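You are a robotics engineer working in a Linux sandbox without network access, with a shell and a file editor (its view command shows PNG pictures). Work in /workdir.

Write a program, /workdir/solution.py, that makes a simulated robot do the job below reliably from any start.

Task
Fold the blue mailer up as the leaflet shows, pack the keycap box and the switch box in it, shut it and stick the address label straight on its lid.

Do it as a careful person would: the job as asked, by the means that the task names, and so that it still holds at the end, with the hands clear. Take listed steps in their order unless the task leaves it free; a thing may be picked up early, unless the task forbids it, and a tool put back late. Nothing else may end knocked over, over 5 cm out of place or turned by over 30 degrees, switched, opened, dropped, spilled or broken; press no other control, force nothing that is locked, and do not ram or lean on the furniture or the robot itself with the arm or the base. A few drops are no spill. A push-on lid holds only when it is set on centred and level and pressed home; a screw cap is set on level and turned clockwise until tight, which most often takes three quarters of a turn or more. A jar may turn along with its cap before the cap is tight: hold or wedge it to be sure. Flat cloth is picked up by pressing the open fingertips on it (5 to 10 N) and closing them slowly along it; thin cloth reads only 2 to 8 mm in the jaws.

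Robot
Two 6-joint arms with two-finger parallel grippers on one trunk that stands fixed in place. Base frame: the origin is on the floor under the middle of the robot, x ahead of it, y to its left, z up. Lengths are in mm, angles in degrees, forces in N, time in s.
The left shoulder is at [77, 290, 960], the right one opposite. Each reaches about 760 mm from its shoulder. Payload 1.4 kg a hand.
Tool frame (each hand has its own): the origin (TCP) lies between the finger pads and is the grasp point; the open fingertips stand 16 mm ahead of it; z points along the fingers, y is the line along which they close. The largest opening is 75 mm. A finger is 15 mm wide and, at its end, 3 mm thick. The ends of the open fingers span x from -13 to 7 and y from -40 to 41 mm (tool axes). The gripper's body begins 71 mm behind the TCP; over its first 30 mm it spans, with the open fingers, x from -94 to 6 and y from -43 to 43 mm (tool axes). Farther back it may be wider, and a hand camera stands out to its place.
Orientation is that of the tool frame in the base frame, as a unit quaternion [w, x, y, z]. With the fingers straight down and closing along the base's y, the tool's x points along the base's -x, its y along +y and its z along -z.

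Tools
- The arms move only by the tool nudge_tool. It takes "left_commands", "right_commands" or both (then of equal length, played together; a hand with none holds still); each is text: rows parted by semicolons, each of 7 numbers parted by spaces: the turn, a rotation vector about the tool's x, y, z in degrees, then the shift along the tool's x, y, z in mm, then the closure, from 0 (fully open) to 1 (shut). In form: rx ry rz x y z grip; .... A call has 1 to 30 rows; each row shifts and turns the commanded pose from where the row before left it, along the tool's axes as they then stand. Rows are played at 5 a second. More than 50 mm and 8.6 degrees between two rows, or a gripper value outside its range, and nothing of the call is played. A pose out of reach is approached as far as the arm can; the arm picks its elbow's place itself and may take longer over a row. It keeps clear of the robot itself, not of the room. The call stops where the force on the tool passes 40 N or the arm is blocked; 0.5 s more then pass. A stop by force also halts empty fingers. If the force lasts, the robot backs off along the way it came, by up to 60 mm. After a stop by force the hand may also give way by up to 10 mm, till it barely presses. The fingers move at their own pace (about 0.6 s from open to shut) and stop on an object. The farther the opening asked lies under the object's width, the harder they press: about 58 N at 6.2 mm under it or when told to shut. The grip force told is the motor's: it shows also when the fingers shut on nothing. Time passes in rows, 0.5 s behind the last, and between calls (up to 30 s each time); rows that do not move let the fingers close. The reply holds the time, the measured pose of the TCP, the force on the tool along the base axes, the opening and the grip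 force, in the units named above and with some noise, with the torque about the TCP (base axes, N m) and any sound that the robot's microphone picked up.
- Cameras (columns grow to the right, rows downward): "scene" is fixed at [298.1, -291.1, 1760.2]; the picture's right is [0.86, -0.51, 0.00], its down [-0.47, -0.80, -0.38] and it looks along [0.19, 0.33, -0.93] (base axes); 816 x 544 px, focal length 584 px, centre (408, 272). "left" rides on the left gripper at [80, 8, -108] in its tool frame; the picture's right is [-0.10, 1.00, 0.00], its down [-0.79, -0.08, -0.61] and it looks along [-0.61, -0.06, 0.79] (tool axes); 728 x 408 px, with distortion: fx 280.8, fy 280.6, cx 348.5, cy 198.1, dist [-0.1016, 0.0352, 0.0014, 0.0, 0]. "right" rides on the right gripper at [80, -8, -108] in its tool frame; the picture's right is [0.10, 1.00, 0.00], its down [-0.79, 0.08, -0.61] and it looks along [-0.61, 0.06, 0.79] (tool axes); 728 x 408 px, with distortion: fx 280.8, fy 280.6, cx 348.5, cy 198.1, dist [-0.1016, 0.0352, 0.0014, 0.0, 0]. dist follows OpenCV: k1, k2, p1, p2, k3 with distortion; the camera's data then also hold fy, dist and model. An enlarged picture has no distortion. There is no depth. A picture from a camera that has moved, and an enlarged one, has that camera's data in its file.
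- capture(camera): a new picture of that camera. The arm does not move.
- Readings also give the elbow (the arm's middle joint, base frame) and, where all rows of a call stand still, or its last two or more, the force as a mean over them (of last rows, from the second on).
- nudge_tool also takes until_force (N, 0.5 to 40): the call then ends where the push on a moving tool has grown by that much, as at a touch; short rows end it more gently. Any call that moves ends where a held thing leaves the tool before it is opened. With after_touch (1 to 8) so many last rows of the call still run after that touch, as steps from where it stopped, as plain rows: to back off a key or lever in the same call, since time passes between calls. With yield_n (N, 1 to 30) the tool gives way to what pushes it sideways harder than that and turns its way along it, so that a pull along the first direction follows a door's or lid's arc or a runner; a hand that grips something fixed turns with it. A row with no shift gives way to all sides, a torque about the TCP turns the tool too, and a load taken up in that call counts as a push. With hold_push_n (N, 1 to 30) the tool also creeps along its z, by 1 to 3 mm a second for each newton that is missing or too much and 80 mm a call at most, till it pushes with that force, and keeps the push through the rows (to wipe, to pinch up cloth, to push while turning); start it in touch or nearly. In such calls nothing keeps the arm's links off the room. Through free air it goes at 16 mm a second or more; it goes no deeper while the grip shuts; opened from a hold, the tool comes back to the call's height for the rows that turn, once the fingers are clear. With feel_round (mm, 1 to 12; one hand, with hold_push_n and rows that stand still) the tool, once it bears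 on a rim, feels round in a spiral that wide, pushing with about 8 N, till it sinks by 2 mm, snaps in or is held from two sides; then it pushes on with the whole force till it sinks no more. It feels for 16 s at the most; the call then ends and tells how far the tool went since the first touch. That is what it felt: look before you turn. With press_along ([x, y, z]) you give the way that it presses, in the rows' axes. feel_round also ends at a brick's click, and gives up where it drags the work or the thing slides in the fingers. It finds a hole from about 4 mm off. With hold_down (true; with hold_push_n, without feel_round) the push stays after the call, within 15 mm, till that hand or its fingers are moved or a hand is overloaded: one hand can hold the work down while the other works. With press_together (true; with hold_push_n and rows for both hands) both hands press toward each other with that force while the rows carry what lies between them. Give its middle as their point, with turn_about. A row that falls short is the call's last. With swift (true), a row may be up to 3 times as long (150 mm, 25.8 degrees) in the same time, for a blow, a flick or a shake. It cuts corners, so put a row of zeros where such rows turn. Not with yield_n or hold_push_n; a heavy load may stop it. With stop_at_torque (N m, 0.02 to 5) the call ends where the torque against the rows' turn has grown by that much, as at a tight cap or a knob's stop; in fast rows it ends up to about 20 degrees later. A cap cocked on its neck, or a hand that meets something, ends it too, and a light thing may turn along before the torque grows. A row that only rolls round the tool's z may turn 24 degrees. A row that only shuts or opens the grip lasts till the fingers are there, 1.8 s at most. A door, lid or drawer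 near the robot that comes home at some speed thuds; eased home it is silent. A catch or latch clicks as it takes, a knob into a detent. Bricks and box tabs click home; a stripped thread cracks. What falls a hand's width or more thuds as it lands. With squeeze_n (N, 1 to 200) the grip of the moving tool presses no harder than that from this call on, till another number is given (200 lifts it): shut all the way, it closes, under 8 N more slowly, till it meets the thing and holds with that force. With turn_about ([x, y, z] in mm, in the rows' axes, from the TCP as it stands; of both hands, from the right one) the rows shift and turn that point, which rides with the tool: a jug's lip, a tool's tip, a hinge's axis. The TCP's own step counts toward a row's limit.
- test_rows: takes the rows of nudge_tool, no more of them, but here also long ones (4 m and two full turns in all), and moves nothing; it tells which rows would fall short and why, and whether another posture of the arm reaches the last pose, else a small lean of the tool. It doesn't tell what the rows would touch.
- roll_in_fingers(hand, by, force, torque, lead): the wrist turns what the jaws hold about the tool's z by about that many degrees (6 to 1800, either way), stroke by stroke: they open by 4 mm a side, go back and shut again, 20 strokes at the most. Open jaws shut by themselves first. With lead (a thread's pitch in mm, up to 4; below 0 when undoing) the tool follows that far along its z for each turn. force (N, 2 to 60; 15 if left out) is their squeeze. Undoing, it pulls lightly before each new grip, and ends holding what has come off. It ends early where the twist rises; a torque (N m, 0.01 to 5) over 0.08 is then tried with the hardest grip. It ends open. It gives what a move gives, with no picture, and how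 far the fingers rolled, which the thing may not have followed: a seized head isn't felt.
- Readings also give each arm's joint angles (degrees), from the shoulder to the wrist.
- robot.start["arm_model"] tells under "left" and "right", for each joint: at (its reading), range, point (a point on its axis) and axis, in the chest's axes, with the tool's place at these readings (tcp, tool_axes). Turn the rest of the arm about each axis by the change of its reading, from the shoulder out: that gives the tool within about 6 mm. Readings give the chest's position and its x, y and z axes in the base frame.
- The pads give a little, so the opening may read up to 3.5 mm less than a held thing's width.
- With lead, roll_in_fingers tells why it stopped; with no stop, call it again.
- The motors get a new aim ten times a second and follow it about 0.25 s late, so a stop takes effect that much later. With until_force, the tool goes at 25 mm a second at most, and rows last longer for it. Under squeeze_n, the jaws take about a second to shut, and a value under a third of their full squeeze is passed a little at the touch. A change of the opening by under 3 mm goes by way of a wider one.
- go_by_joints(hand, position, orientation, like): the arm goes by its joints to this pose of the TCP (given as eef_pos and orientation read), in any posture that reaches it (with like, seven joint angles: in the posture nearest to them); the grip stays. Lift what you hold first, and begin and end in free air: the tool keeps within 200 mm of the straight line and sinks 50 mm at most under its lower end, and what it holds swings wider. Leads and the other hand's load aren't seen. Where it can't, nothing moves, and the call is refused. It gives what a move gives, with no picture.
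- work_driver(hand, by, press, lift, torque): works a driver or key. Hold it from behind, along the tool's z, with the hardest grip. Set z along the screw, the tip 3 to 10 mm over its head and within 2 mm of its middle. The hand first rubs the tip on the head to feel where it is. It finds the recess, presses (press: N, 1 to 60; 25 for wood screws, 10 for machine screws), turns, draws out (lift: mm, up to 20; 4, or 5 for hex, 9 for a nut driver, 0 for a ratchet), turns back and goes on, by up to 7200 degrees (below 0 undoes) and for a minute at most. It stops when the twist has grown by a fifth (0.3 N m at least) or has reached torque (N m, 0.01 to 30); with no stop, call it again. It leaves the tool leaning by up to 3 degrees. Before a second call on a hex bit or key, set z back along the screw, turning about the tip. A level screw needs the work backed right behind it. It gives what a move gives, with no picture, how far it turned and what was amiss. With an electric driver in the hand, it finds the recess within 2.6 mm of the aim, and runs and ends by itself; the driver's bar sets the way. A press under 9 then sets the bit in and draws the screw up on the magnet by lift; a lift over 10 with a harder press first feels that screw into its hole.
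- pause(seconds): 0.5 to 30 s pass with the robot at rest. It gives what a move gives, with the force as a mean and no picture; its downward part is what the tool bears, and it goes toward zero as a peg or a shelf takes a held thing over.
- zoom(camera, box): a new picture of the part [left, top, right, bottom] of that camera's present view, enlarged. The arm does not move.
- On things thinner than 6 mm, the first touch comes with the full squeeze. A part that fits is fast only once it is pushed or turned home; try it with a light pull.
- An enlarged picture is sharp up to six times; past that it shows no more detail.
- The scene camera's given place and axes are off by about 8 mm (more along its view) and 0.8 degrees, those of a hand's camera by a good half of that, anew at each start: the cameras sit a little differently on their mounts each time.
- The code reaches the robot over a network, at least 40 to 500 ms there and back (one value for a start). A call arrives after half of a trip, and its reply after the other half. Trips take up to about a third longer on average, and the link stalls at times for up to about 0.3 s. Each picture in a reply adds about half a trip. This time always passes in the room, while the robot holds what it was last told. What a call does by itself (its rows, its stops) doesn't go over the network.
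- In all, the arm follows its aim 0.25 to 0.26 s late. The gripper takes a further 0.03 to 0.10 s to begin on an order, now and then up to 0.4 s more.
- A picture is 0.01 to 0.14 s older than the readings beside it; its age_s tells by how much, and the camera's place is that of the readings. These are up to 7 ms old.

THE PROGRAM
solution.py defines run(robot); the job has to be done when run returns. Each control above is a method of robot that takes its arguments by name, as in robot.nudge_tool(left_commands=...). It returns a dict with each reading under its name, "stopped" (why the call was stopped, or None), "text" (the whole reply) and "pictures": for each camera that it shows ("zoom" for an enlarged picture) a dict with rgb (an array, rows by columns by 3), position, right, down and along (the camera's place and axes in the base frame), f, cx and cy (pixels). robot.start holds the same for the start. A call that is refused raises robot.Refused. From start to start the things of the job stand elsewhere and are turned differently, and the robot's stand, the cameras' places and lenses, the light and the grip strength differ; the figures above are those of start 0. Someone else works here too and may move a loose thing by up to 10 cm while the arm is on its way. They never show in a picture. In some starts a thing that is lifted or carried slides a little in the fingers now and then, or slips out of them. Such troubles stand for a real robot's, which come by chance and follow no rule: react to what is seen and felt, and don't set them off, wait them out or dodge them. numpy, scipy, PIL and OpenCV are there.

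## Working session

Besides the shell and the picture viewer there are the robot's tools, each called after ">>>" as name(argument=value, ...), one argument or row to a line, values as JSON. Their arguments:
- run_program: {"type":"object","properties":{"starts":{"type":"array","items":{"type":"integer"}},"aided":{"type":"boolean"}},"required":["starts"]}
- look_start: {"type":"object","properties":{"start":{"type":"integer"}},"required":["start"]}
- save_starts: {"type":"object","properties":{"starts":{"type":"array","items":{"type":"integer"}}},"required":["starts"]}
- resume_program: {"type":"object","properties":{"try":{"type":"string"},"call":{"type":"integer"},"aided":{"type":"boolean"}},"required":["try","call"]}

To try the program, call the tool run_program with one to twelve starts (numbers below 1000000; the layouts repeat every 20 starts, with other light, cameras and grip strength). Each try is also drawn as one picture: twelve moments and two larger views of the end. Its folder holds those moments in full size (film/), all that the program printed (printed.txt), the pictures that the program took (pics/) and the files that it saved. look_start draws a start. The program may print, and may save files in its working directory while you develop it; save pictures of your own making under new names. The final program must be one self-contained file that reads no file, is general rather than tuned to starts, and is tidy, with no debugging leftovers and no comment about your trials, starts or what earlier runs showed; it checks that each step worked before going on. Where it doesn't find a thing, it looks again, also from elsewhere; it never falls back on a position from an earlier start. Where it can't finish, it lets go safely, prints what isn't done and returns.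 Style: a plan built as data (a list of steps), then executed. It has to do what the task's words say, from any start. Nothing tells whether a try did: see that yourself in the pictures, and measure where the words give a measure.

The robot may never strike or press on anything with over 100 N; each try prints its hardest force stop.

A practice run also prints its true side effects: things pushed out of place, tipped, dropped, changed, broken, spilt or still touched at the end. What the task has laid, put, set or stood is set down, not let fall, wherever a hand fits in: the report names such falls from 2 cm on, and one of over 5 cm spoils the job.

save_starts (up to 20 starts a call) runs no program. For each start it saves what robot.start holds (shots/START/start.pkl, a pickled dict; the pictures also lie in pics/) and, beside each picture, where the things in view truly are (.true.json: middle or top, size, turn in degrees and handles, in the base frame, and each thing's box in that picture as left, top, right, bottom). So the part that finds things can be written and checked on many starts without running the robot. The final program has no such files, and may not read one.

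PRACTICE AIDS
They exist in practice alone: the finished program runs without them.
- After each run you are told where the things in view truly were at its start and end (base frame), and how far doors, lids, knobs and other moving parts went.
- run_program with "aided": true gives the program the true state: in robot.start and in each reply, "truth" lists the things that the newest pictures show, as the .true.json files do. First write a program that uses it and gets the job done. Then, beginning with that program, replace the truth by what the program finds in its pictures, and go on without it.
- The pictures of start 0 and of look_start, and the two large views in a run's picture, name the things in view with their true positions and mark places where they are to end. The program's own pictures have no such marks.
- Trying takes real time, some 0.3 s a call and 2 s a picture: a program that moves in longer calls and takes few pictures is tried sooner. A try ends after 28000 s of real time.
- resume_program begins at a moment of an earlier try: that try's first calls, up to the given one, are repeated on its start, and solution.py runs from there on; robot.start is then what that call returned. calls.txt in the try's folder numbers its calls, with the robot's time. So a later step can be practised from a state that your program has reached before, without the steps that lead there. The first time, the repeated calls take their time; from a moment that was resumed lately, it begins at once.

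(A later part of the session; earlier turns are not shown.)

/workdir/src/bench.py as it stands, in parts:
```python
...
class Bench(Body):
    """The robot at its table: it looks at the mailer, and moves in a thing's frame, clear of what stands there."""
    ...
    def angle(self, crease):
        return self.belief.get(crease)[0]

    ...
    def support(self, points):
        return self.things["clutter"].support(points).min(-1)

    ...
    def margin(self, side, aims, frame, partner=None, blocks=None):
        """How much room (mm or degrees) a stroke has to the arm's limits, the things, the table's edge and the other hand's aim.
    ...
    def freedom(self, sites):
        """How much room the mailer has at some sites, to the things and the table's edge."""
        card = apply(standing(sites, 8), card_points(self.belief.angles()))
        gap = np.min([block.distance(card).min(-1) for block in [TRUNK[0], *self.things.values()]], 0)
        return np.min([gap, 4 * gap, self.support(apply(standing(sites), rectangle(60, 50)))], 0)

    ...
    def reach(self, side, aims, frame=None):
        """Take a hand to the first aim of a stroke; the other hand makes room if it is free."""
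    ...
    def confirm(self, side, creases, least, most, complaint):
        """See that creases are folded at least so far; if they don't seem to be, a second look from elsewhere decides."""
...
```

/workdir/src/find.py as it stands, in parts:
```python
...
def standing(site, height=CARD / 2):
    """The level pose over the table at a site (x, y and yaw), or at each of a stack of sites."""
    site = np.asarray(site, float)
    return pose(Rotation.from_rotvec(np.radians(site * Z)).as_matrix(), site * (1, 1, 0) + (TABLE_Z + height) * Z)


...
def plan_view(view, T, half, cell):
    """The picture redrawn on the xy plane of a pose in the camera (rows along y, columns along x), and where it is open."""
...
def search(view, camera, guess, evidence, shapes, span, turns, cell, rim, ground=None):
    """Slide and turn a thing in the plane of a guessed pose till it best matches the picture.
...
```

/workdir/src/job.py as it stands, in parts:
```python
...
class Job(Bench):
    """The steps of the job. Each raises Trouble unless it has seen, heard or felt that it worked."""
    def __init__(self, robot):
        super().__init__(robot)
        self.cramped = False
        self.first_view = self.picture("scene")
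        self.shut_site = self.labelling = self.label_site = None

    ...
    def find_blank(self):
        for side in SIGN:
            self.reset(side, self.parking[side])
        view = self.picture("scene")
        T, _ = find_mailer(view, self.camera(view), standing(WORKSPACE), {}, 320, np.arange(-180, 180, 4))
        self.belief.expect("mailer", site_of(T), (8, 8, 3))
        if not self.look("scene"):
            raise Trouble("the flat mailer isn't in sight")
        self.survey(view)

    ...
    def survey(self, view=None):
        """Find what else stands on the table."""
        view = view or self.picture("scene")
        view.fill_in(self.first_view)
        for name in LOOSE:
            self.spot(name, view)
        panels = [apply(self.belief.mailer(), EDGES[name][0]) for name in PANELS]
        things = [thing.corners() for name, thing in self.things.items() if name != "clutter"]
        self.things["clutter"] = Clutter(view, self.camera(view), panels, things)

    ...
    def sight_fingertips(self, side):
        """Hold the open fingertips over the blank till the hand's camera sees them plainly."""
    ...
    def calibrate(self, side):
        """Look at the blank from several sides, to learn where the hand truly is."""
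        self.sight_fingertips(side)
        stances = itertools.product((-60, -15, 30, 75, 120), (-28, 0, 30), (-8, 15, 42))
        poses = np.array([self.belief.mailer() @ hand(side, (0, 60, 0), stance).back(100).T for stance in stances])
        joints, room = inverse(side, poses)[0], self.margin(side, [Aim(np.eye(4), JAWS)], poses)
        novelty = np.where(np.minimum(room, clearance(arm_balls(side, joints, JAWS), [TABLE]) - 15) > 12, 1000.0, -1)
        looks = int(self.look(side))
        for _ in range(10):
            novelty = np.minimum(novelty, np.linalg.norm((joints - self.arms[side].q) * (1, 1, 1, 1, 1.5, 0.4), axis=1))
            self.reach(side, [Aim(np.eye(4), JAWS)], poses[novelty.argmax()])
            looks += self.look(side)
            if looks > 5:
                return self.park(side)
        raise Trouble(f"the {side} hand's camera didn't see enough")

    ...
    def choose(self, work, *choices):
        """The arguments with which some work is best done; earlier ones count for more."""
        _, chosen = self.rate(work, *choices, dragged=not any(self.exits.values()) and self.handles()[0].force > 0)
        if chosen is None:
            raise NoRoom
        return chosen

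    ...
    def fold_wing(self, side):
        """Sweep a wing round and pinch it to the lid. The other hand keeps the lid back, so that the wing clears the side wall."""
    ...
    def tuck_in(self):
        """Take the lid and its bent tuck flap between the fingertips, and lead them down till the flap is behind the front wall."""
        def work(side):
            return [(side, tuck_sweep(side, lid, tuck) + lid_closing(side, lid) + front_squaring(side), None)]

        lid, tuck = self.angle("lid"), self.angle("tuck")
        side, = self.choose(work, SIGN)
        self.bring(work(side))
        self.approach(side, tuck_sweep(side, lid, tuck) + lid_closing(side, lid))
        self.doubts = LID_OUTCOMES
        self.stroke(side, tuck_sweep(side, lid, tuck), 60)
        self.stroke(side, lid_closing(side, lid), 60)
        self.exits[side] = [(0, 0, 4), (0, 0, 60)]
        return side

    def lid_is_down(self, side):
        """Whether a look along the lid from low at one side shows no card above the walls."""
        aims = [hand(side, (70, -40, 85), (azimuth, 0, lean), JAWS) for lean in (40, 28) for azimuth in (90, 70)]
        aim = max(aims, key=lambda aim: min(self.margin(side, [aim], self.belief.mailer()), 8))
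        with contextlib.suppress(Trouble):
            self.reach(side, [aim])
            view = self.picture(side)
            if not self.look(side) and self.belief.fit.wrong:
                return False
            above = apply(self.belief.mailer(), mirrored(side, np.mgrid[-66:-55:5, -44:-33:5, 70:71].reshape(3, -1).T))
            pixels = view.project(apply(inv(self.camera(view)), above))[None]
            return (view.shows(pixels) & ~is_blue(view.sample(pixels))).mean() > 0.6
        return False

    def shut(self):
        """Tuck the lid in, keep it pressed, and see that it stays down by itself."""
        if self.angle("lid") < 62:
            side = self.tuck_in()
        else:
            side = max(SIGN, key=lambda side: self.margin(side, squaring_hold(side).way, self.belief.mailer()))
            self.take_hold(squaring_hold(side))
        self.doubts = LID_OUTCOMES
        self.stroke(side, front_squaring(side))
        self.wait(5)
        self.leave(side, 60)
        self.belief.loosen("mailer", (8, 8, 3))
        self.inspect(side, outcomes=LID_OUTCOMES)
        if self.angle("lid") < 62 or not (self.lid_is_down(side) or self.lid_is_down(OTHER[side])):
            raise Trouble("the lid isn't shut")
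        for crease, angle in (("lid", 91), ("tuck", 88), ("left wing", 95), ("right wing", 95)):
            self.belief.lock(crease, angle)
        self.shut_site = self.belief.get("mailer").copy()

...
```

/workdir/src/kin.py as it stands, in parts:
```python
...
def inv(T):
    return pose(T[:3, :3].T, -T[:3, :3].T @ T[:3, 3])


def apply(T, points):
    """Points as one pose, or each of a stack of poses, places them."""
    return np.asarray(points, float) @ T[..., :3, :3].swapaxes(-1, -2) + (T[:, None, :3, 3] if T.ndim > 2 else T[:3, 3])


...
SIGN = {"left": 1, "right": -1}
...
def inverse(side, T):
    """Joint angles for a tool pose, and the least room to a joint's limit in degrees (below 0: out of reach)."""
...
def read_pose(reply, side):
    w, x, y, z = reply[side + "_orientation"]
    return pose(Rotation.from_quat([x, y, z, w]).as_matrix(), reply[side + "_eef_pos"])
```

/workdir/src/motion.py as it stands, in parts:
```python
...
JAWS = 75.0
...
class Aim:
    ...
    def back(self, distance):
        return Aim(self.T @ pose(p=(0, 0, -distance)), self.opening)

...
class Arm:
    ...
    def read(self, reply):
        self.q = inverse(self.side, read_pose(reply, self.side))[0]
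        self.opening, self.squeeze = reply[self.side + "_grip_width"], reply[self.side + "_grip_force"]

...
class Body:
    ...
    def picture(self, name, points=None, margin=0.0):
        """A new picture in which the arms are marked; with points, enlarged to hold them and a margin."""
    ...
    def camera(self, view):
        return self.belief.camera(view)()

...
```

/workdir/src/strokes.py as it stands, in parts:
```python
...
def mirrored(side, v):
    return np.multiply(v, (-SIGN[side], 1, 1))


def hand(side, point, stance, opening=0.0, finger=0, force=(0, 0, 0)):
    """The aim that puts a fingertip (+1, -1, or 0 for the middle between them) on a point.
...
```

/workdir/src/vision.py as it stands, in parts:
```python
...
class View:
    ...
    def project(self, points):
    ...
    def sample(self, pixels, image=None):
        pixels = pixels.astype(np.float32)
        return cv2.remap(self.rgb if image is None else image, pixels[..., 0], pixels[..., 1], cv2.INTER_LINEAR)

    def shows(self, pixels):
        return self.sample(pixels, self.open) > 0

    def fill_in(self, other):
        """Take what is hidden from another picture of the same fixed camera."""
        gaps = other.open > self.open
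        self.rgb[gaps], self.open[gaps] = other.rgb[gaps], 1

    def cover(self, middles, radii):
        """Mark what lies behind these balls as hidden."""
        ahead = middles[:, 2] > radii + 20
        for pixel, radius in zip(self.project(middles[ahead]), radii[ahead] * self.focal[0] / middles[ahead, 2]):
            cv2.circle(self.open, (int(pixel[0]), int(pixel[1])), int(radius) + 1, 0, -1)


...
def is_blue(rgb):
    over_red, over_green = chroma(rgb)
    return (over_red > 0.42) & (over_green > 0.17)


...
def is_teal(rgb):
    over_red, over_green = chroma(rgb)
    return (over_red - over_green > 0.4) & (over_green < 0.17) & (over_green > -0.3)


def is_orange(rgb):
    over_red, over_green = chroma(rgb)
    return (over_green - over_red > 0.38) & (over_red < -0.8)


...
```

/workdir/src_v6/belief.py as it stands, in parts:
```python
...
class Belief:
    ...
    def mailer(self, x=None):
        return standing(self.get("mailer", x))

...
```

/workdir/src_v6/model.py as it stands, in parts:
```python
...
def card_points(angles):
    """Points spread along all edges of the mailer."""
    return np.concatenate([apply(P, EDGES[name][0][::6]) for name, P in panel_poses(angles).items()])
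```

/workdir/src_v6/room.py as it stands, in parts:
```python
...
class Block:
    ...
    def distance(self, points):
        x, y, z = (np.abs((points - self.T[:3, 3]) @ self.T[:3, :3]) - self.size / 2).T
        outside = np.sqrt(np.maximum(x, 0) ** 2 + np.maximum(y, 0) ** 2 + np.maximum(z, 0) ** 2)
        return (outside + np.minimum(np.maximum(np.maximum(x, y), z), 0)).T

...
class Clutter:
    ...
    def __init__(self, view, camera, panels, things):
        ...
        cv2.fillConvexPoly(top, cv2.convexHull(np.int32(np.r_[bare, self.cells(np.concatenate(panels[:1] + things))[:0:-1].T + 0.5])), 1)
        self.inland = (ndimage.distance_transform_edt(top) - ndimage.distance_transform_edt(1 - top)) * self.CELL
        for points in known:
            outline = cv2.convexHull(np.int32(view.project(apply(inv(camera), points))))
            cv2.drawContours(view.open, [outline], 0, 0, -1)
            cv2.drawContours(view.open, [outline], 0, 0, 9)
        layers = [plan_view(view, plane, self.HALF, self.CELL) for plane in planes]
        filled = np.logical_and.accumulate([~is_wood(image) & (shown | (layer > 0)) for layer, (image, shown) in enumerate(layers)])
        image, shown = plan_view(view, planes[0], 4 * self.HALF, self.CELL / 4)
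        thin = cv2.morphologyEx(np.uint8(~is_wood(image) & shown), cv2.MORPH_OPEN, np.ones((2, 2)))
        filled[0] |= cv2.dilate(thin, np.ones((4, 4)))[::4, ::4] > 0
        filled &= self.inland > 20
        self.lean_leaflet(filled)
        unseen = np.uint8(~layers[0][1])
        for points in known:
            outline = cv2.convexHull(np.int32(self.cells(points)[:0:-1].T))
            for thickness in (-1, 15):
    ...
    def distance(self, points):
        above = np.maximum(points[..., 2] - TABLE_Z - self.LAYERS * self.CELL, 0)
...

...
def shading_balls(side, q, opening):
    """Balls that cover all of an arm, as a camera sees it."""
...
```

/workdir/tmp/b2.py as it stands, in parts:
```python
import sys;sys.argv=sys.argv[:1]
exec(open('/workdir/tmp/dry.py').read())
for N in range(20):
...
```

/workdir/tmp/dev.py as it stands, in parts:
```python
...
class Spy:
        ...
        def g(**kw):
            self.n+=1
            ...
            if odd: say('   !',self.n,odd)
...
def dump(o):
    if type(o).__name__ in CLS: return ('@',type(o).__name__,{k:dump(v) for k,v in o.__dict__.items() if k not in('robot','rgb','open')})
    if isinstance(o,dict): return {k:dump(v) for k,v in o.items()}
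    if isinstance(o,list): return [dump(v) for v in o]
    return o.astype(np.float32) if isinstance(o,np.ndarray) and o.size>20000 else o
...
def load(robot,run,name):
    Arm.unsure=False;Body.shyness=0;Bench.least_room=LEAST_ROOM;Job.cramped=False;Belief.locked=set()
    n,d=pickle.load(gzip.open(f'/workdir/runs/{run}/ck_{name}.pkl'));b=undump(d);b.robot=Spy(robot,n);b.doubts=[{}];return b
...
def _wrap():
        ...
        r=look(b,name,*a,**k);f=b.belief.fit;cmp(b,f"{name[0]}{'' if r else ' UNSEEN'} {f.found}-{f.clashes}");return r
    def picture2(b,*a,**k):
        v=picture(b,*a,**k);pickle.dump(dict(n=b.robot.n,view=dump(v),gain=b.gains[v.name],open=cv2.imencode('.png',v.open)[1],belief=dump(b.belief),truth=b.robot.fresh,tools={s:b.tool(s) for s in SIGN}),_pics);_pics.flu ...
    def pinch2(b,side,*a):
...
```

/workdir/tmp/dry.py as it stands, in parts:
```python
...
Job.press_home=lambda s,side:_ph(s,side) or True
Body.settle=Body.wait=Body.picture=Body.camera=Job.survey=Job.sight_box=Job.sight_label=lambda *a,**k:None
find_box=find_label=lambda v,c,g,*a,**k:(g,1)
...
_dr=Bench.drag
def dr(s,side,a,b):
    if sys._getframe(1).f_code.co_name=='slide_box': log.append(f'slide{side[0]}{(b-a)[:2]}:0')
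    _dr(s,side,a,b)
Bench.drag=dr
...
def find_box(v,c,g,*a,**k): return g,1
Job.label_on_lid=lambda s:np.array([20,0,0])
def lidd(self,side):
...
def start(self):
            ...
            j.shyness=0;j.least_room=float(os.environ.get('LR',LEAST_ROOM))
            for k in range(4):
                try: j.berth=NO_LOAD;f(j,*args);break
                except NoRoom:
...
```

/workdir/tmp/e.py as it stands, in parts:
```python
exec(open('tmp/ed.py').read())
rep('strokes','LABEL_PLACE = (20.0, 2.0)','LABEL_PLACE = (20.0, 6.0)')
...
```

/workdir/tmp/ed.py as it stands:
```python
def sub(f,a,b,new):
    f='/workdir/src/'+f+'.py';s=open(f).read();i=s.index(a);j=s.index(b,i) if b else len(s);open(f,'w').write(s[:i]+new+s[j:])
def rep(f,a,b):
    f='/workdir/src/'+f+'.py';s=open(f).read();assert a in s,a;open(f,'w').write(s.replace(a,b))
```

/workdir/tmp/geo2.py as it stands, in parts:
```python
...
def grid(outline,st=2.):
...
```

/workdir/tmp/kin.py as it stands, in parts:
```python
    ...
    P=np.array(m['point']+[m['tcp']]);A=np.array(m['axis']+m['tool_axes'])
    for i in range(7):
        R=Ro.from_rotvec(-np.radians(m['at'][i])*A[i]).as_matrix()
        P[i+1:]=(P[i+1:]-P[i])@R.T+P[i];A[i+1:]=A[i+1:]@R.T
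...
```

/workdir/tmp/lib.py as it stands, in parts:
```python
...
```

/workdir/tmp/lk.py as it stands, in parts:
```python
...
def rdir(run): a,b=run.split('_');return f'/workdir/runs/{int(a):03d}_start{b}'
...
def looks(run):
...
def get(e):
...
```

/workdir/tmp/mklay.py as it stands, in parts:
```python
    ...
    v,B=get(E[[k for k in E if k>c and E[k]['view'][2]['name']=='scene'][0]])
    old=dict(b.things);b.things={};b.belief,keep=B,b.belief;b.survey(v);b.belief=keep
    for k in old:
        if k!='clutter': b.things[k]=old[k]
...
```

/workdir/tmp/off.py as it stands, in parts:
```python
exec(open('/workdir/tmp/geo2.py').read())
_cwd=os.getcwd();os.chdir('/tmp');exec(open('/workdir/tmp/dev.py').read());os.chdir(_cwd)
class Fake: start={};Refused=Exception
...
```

View /workdir/tmp/a.png

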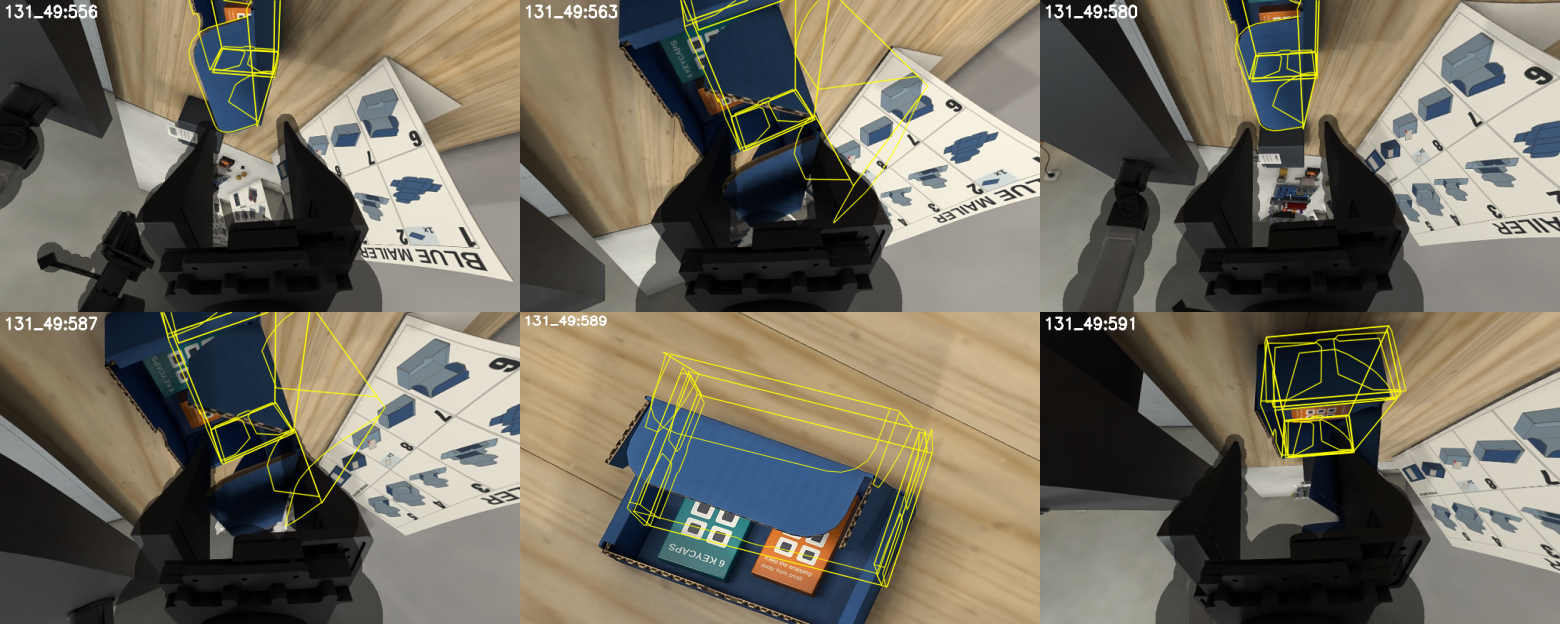

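```bash
cd /workdir && python3 - <<'E'
exec(open('tmp/ed.py').read())
sub('job','    def lid_is_down','    def shut(self','''    def lid_is_down(self, side):
        """Whether a look along the lid from low at one side shows the lid all over the mailer, and no card above its front."""
        def colours(grid):
            pixels = view.project(apply(inv(self.camera(view)) @ self.belief.mailer(), mirrored(side, grid.reshape(3, -1).T)))[None]
            return view.sample(pixels)[view.shows(pixels)]

        aims = [hand(side, (70, -40, 85), (azimuth, 0, lean), JAWS) for lean in (40, 28) for azimuth in (90, 70)]
        aim = max(aims, key=lambda aim: min(self.margin(side, [aim], self.belief.mailer()), 8))
        with contextlib.suppress(Trouble):
            self.reach(side, [aim])
            view = self.picture(side)
            top, above = colours(np.mgrid[-65:61:5, -40:41:5, 58:59]), colours(np.mgrid[-66:-55:5, -44:-33:5, 70:71])
            return (is_teal(top) | is_orange(top)).sum() < 12 and (~is_blue(above)).sum() > 5
        return False

''')
rep('job','''        if self.angle("lid") < 62 or not (self.lid_is_down''','''        if self.angle("lid") < 30:
            self.confirm(side, ["left wing", "right wing"], 84, 120, "a wing has caught on the wall")
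        if self.angle("lid") < 62 or not (self.lid_is_down''')
rep('job','''        lid, tuck = self.angle("lid"), self.angle("tuck")
        side, = self.choose(work, SIGN)
''','''        for side in SIGN:
            if self.angle("lid") < 30 and self.angle(side + " wing") < 84:
                self.fold_wing(side)
        lid, tuck = self.angle("lid"), self.angle("tuck")
        side, = self.choose(work, SIGN)
''')
s=open('tmp/dev.py').read()
s=s.replace("if k not in('robot','rgb','open')","if k not in('robot','rgb','open','first_view')").replace("Arm.unsure=False;","Arm.unsure=False;Bench.springs={};")
s=s.replace("def picture2(b,*a,**k):\n","def picture2(b,*a,**k):\n")
open('tmp/dev.py','w').write(s)
s=open('tmp/mklay.py').read()
s=s.replace("old=dict(b.things);","""old=dict(b.things);st=pickle.load(open(f'/workdir/shots/{n%20}/start.pkl','rb'));fv=copy.deepcopy(v);fv.rgb=(cv2.imread(rdir(run)+'/pics/000_scene.png')[...,::-1]*b.gains['scene']).astype(np.float32);fv.open[:]=1
    for s in SIGN: bl=shading_balls(s,inverse(s,read_pose(st,s))[0],75);fv.cover(apply(inv(fv.told),bl[:,:3]),bl[:,3])
    b.first_view=fv;""").replace('Body.shyness=0;','Body.shyness=0;import copy;')
open('tmp/mklay.py','w').write(s)
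s=open('tmp/dry.py').read()
s=s.replace("def dr(s,side,a,b):\n","def dr(s,side,*ss):\n    a,b=ss[0],ss[-1]\n    if len(ss)==3:\n        g=s.freedom(np.r_[np.linspace(a,ss[1],12),np.linspace(ss[1],b,12)]);d=ss[1]-(a+b)/2\n        if g.min()<min(g[0],g[-1],4)-1: log.append(f'!via{d.round()}{g.min():.0f}')\n").replace("_dr(s,side,a,b)","_dr(s,side,*ss)").replace("Job.survey=","Job.spot=Job.survey=")
s=s.replace("Job.label_on_lid=","range_label=lambda v,c,l:l\nJob.label_on_lid=").replace("range(4):\n                try","range(7):\n                try").replace("k==3","k==6")
open('tmp/dry.py','w').write(s)
E
sed -n '/^def chroma/,/^def edge\|^class Outline/p' src/vision.py | head -40; ls runs/131_start49/pics | head -4; cat > tmp/ld.py <<'E'
exec(open('/workdir/tmp/lk.py').read())
for run in '129_21 129_27 129_34 129_43 129_44 129_56 129_58 131_39 131_41 131_49 131_51 131_57 131_59 131_65 131_72 131_80'.split():
    log=open(rdir(run)+'/log.txt').read();c=int(re.search(r'## 19.*call (\d+)',log).group(1));E=looks(run);view,B=get(E[c]);side=view.name
    def colours(grid):
        pixels = view.project(apply(inv(B.camera(view)()) @ B.mailer(), mirrored(side, grid.reshape(3, -1).T)))[None]
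        return view.sample(pixels)[view.shows(pixels)]
    top, above = colours(np.mgrid[-65:61:5, -40:41:5, 58:59]), colours(np.mgrid[-66:-55:5, -44:-33:5, 70:71])
    print(run,side,is_teal(top).sum(),is_orange(top).sum(),is_blue(top).sum(),len(top),(~is_blue(above)).sum())
E
python3 tmp/ld.py; python3 tmp/mklay.py
```

```text
def chroma(rgb):
    """Logarithms of blue over red and of blue over green."""
    logs = np.log(rgb + 4.0)
    return logs[..., 2] - logs[..., 0], logs[..., 2] - logs[..., 1]


def is_blue(rgb):
    over_red, over_green = chroma(rgb)
    return (over_red > 0.42) & (over_green > 0.17)


def is_wood(rgb):
    over_red, over_green = chroma(rgb)
    return (over_red < -0.2) & (over_red > -1.0) & (over_green < -0.13) & (over_green - over_red < 0.4)


def is_teal(rgb):
    over_red, over_green = chroma(rgb)
    return (over_red - over_green > 0.4) & (over_green < 0.17) & (over_green > -0.3)


def is_orange(rgb):
    over_red, over_green = chroma(rgb)
    return (over_green - over_red > 0.38) & (over_red < -0.8)


def is_white(rgb):
    return (np.abs(chroma(rgb)[0]) < 0.25) & (rgb[..., 2] > 1.15 * WOOD[2])


def face_depths(eye, rays, poses):
    """For each panel, the multiple of each ray at which it meets the panel's near face; inf where it misses."""
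    depths = []
    for number, P in enumerate(poses.values()):
        start, along = (eye - P[:3, 3]) @ P[:3, :3], rays @ P[:3, :3]
        depth = (np.sign(start[2]) * CARD / 2 - start[2]) / (along[..., 2] + 1e-9)
        depths.append(np.where((depth > 0) & (panel_at(start + depth[..., None] * along) == number), depth, np.inf))
    return np.array(depths)


000_left.json
000_left.png
000_right.json
000_right.png
129_21 left 0 0 347 347 9
129_27 right 0 0 340 340 9
129_34 left 0 0 338 338 9
129_43 left 0 0 339 339 9
129_44 left 0 0 343 343 9
129_56 left 0 0 335 335 9
129_58 left 0 0 349 349 9
131_39 right 0 0 353 353 9
131_41 left 0 0 331 346 9
131_49 left 0 15 295 344 9
131_51 right 0 0 354 354 9
131_57 left 0 0 346 346 9
131_59 right 0 0 345 345 9
131_65 left 0 0 360 360 9
131_72 left 0 0 340 340 9
131_80 left 0 0 351 351 9
131_80 ksflc; 131_72 ksflc; 131_65 ksflc; 131_59 ksflc; 131_57 ksflc; 131_55 ksflc; 131_51 ksflc; 131_49 ksflc; 131_48 ksflc; 131_42 ksflc; 131_41 ksflc; 129_58 ksflc; 129_56 ksflc; 129_44 ksflc; 129_43 ksflc; 129_34 ksflc; 129_27 ksflc; 119_33 ksflc; 119_30 ksflc; 119_26 ksflc; 
```

View /workdir/tmp/a.png

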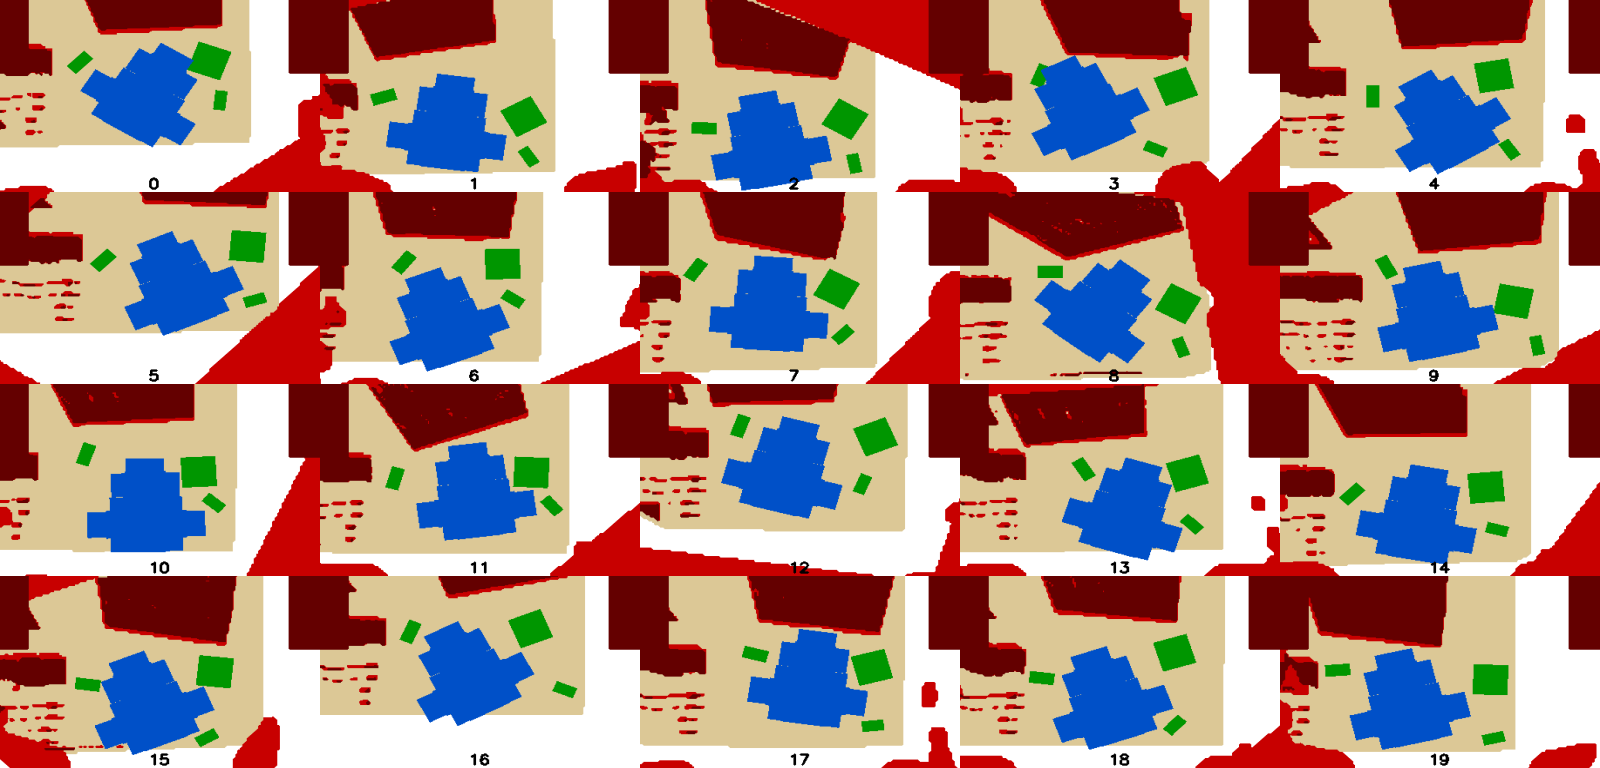

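```bash
cd /workdir && sed -i 's/is_orange(top)).sum() < 12/is_orange(top)).sum() < 5/' src/job.py && V=1 W=330 ./dry 2 8 9 15
```

```text
2 cpu 233 robot s 671 
  start: 
  calibrate left arm: 
  calibrate right arm: 
  find boxes and label: 
  bend front wall's edge up: NOROOM:0 <00l> [234,99,-79]:16 <01l> [320,130,-64]:10 [320,130,-57]:4:card-keyc,1.1clut
  raise front wall: <11r> [350,130,-57]:7 NOROOM:0 !l168[23, 142, -9, 459] aside[40 20]->[391. 351.]:0 !r180[38, 28, -1, 357] slider[  0. 100.]:0 !r62[33, 35, -1, 299] !r465[27, 35, -1, 298] <00l> [335,145,-72]:13 [320,130,-64]:-4:0.0trunk,3.1clut
  stand tuck flap up: 
  lift lid: [290,145,-79]:16 [290,130,-72]:13 <10l>
  raise back wall: <01l>
  fold left ears in: [440,85,-79]:-3:1.1feed,card-feed
  fold right ears in: [455,175,-102]:10
  fold left side: NOROOM:0 [485,145,-102]:16 !l168[28, 182, -9, 83] aside[-120   20]->[271. 371.]:0 !r180[42, 24, -3, 356] slider[20. 20.]:0 !r62[45, 51, -3, 350] !r465[38, 60, -3, 350] TROUBLE there is no room on the table for this @[379, 180]
  fold right side: NOROOM:0 TROUBLE there is no room on the table for this @[379, 180]
  pack keycap box: 
  pack switch box: 
  fold tuck flap over: <0l> [395,145,-87]:16
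  fold right wing in: <01> [470,145,-94]:15
  fold left wing in: <00> [395,100,-64]:16
  shut lid: <l> [395,100,-64]:15
  take label: <14> [425,205,-64]:13
  lay label on lid: 
  press label on: 
8 cpu 60 robot s 698 
  start: 
  calibrate left arm: 
  calibrate right arm: 
  find boxes and label: 
  bend front wall's edge up: <00r> [350,85,-128]:9
  raise front wall: <10l> [365,70,-128]:2:card-keyc,1.1trunk,2.1trunk,1.1feed
  stand tuck flap up: <00r> [305,85,-128]:5:0.0jfar,card-clut,0.1jfar,card-feed
  lift lid: [335,85,-143]:1:card-feed,0.0jfar,card-clut [275,55,-120]:-3:0.0jfar,card-clut,card-feed !r137[0, 107, 72, 147] !r182[0, 154, 40, 130] <11r>
  raise back wall: <01r>
  fold left ears in: [380,40,-113]:16
  fold right ears in: [380,160,-75]:16
  fold left side: <0> [335,25,-120]:9
  fold right side: <0> [335,220,-53]:12 [410,220,-68]:5:0.1feed,2.0clut,2.0j6,2.3j6
  pack keycap box: [380,70,-90]:16
  pack switch box: slider[ 0. 80.]:0 !r62[38, 55, 32, -2] !r465[49, 55, 54, -2]
  fold tuck flap over: <1r> [365,55,-90]:16
  fold right wing in: <01> [455,115,-90]:16
  fold left wing in: <12> [410,85,-90]:16
  shut lid: <l> [380,55,-68]:16
  take label: <10> [410,55,-68]:16
  lay label on lid: 
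  press label on: 
/workdir/src/kin.py:25: RuntimeWarning: invalid value encountered in divide
  return v / np.linalg.norm(v)
9 cpu 62 robot s 681 
  start: 
  calibrate left arm: 
  calibrate right arm: 
  find boxes and label: 
  bend front wall's edge up: <01l> [335,25,-77]:10
  raise front wall: <00l> [332,22,-77]:10
  stand tuck flap up: <00r> [305,40,-130]:16 [290,25,-122]:15
  lift lid: [305,40,-137]:16 [290,25,-122]:6:0.0jfar,0.1jfar <01r>
  raise back wall: <11r>
  fold left ears in: [365,-5,-115]:10
  fold right ears in: [350,85,-70]:7
  fold left side: <0> [335,-65,-122]:10
  fold right side: <0> [365,160,-70]:15
  pack keycap box: [320,130,-77]:16 [365,10,-62]:16
  pack switch box: slider[100. -40.]:0
  fold tuck flap over: <0l> [395,70,-77]:16
  fold right wing in: <00> [485,115,-92]:16
  fold left wing in: <00> [395,10,-70]:16
  shut lid: <l> [365,25,-70]:16
  take label: <11> [425,40,-70]:16
  lay label on lid: 
  press label on: 
15 cpu 64 robot s 725 
  start: 
  calibrate left arm: 
  calibrate right arm: 
  find boxes and label: 
  bend front wall's edge up: <01l> [305,25,-68]:1:0.1trunk,card-feed,card-clut,card-keyc
  raise front wall: NOROOM:0 <00l> [304,24,-68]:2:0.0jfar,card-feed,card-clut,0.1jfar !l168[18, 207, -10, 434] aside[80  0]->[507. 249.]:0 !r180[38, 31, -3, 353] slider[ 80. -20.]:0 !r62[37, 59, -3, 358] !r465[30, 126, -3, 385] !l168[39, 48, -9, 172] aside[  0 -60]->[ 220. -220.]:0 [320,55,-68]:-1:0.0trunk,card-clut !via[ 0. 30.
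  stand tuck flap up: 
  lift lid: [305,100,-143]:7 <01r>
  raise back wall: <01r>
  fold left ears in: [380,40,-98]:16
  fold right ears in: [395,130,-83]:6:card-clut,0.9feed,0.0feed,0.3feed
  fold left side: <0> [365,-20,-120]:14
  fold right side: <1> [335,205,-60]:16
  pack keycap box: [380,70,-83]:16
  pack switch box: slider[80.  0.]:0
  fold tuck flap over: <1r> [365,55,-90]:16
  fold right wing in: <01> [365,10,-113]:16
  fold left wing in: <12> [425,25,-98]:16
  shut lid: <l> [380,55,-68]:16
  take label: <13> [410,55,-68]:16
  lay label on lid: 
  press label on: 
```

```bash
cd /workdir && python3 - <<'E'
exec(open('tmp/ed.py').read())
rep('room','''        image, shown = plan_view(view, planes[0], 4 * self.HALF''','''        filled[2:] &= ndimage.binary_opening(filled[0], np.ones((4, 4)))
        image, shown = plan_view(view, planes[0], 4 * self.HALF''')
rep('room','Tall things, the leaflets, stand only at the back.','Narrow things are low; tall ones, the leaflets, stand only at the back.')
s=open('tmp/mklay.py').read()
s=s.replace("    for k in old:","    im=np.ascontiguousarray(v.rgb[...,::-1].clip(0,255)).astype(np.uint8);im[v.open==0]//=2;cv2.imwrite(f'/workdir/tmp/lay/{n%20}.png',im)\n    for k in old:")
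open('tmp/mklay.py','w').write(s)
open('tmp/hl.py','w').write('''exec(open('/workdir/tmp/lk.py').read())
ims=[]
for n in sys.argv[1:]:
    d=pickle.load(open(f'/workdir/tmp/lay/{n}.pkl','rb'));site=d.pop('site');things={}
    for k,v in d.items(): c=Clutter if k=='clutter' else Block;o=c.__new__(c);o.__dict__.update(v);things[k]=o
    x,y=np.mgrid[850:50:-2.5,750:-500:-2.5];H=np.zeros(x.shape)
    for z in range(4,160,8):
        P=np.stack([x,y,0*x+740+z],-1).astype(float);H[np.min([t.distance(P) for t in things.values()],0)<1]=z*1.6
    im=cv2.applyColorMap(np.uint8(H),cv2.COLORMAP_JET);im[H==0]=230;im[(H==0)&(things['clutter'].support(P)<0)]=180
    px=lambda p:(int((750-p[1])/2.5),int((850-p[0])/2.5))
    for p in apply(standing(site),card_points({})): cv2.circle(im,px(p),1,(0,0,0))
    for g in range(-600,1100,200): cv2.line(im,px((g,750)),px((g,-700)),(120,120,120));cv2.line(im,px((0,g)),px((1100,g)),(120,120,120))
    ims.append(np.vstack([cv2.resize(cv2.imread(f'/workdir/tmp/lay/{n}.png'),(500,333),interpolation=cv2.INTER_AREA),im]))
cv2.imwrite('tmp/a.png',np.hstack(ims))
''')
E
python3 tmp/mklay.py >/dev/null; python3 tmp/hl.py 2 1 19 15
```

```text
(no output)
```

View /workdir/tmp/a.png

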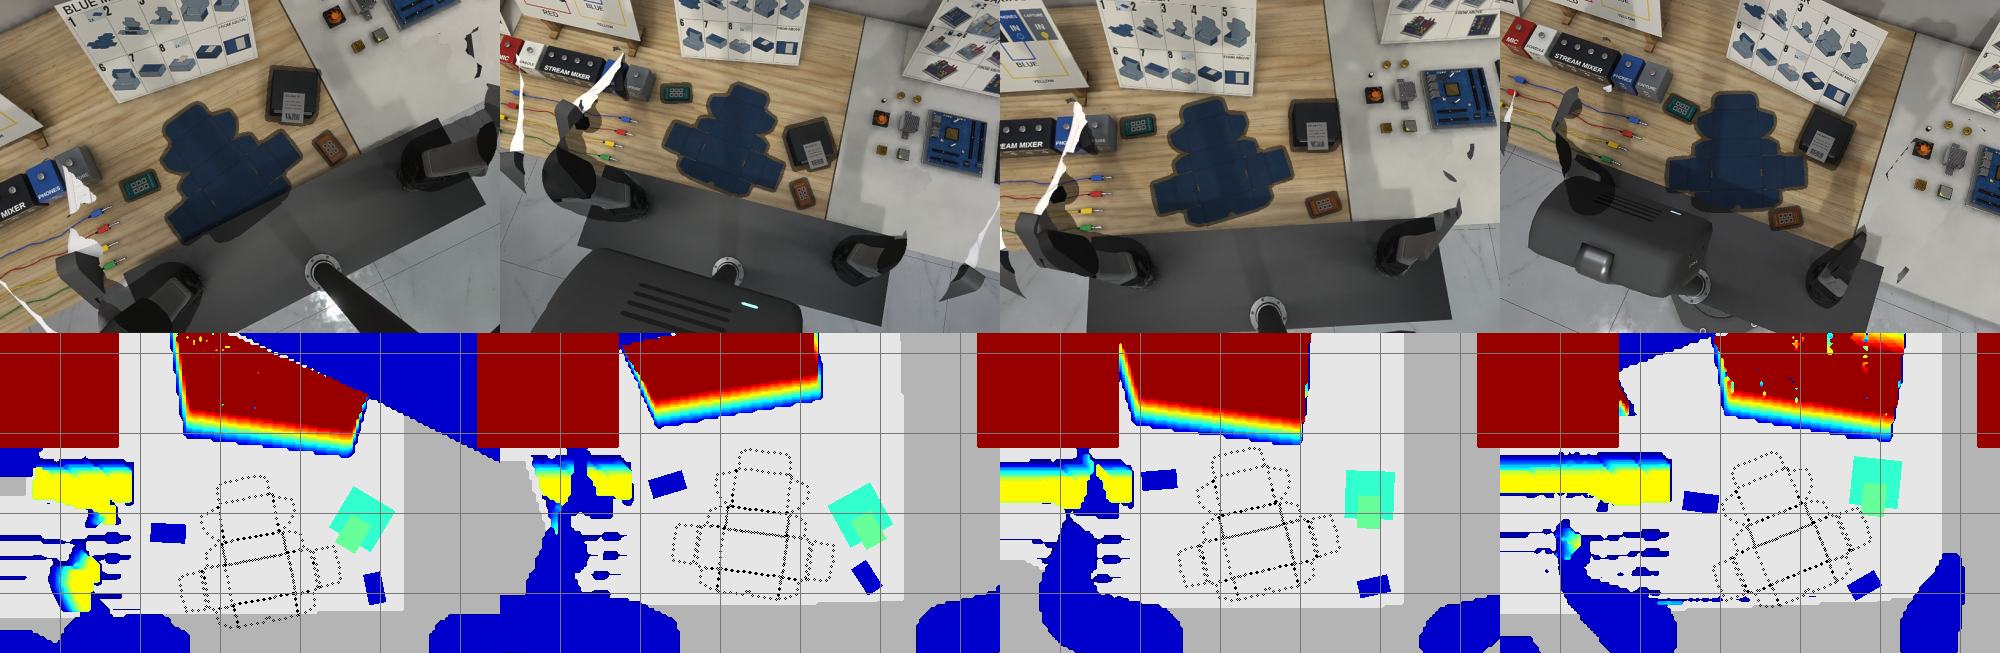

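```bash
cd /workdir && python3 - <<'E'
exec(open('tmp/ed.py').read())
sub('vision','    def fill_in','    def cover','''    def fill_in(self, other):
        """Take what is hidden, or nearly so, from another picture of the same fixed camera, if it lies more in the open there."""
        own, others = (ndimage.distance_transform_edt(view.open).clip(max=40) for view in (self, other))
        self.rgb[others > own], self.open = other.rgb[others > own], np.uint8(np.maximum(own, others) > 4)

''')
s=open('tmp/mklay.py').read()
s=s.replace("inverse(s,read_pose(st,s))[0]","inverse(s,b.lenses[s].told@inv(b.mounts[s]))[0]")
open('tmp/mklay.py','w').write(s)
E
python3 tmp/mklay.py >/dev/null; python3 tmp/hl.py 2 1 19 6
```

```text
(no output)
```

View /workdir/tmp/a.png

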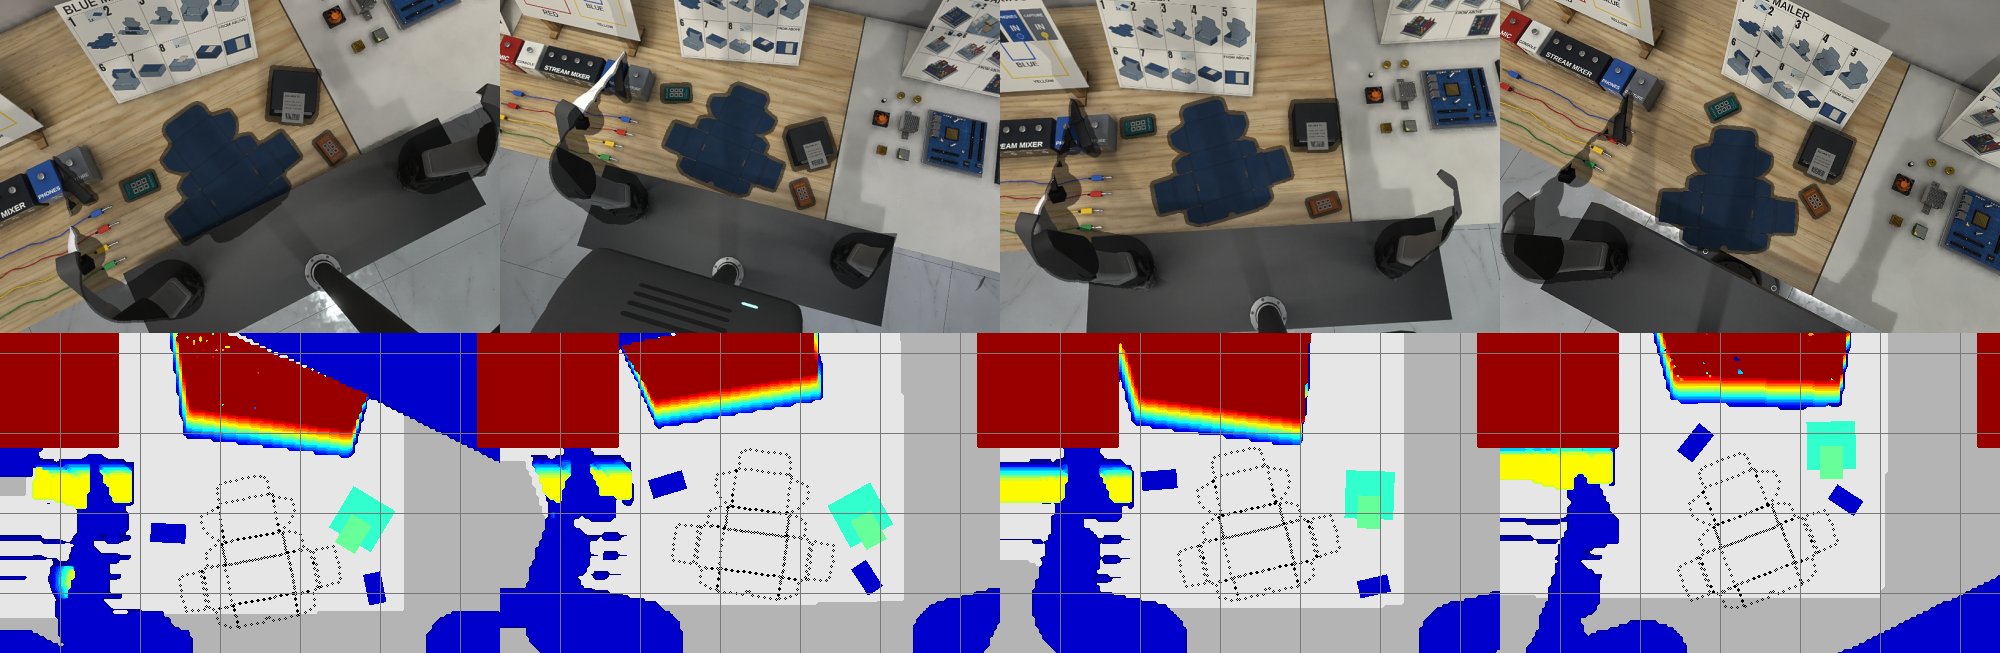

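```bash
cd /workdir && python3 - <<'E'
exec(open('tmp/ed.py').read())
rep('job','''        self.first_view = self.picture("scene")
''','''        self.side_views = {}    # pictures that show what each parked arm hides
''')
rep('job','''        view.fill_in(self.first_view)
''','''        for other in self.side_views.values():
            view.fill_in(other)
''')
rep('job','''        self.sight_fingertips(side)
''','''        self.sight_fingertips(side)
        self.side_views[side] = self.picture("scene")
''')
rep('kin','return v / np.linalg.norm(v)','return v / max(np.linalg.norm(v), 1e-9)')
for f,a,b in(('tmp/dev.py',"'first_view'","'side_views'"),('tmp/dev.py',"Bench.springs={};","Bench.springs={};Job.side_views={};"),('tmp/mklay.py','b.first_view=fv','b.side_views={0:fv}')):
    s=open(f).read();open(f,'w').write(s.replace(a,b))
E
V=1 LR=-25 TO=13 W=330 ./dry 2 15
```

```text
2 cpu 62 robot s 298 
  start: 
  calibrate left arm: 
  calibrate right arm: 
  find boxes and label: 
  bend front wall's edge up: <01l> [305,115,-79]:-13:0.1trunk
  raise front wall: <00l> [303,115,-79]:-20:0.0trunk TROUBLE the left hand can't get there @[272, 260]
  stand tuck flap up: <00l> [260,115,-79]:16
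  lift lid: [267,115,-79]:16 <11l>
  raise back wall: <01l>
  fold left ears in: [425,100,-79]:-7:card-keyc !via[-30. -60.  15.]-13
  fold right ears in: [440,190,-94]:14
  fold left side: <0> [320,55,-124]:11 [320,55,-124]:10
  fold right side: <1> [290,250,-57]:1:2.0clut,card-keyc,0.1feed,1.3trunk TROUBLE the left hand can't get there @[382, 212, 197, 188]
15 cpu 75 robot s 373 
  start: 
  calibrate left arm: 
  calibrate right arm: 
  find boxes and label: 
  bend front wall's edge up: <01l> [305,25,-68]:1:0.1trunk,card-feed,card-clut,card-keyc
  raise front wall: <00l> [365,70,-68]:-12: !via[-60. -60.   0.]-26
  stand tuck flap up: <00l> [260,115,-105]:8 [275,130,-113]:2:1.1trunk,0.0jfar,card-keyc,card-clut
  lift lid: [275,115,-113]:8 [275,130,-113]:2:1.1trunk,card-keyc,card-clut,1.0trunk <10l>
  raise back wall: <11l>
  fold left ears in: [380,10,-98]:-15:
  fold right ears in: [365,145,-60]:-0:card-clut
  fold left side: <0> [350,-35,-105]:1:card-labe,0.1clut,card-swit
  fold right side: <1> [320,205,-60]:16
```

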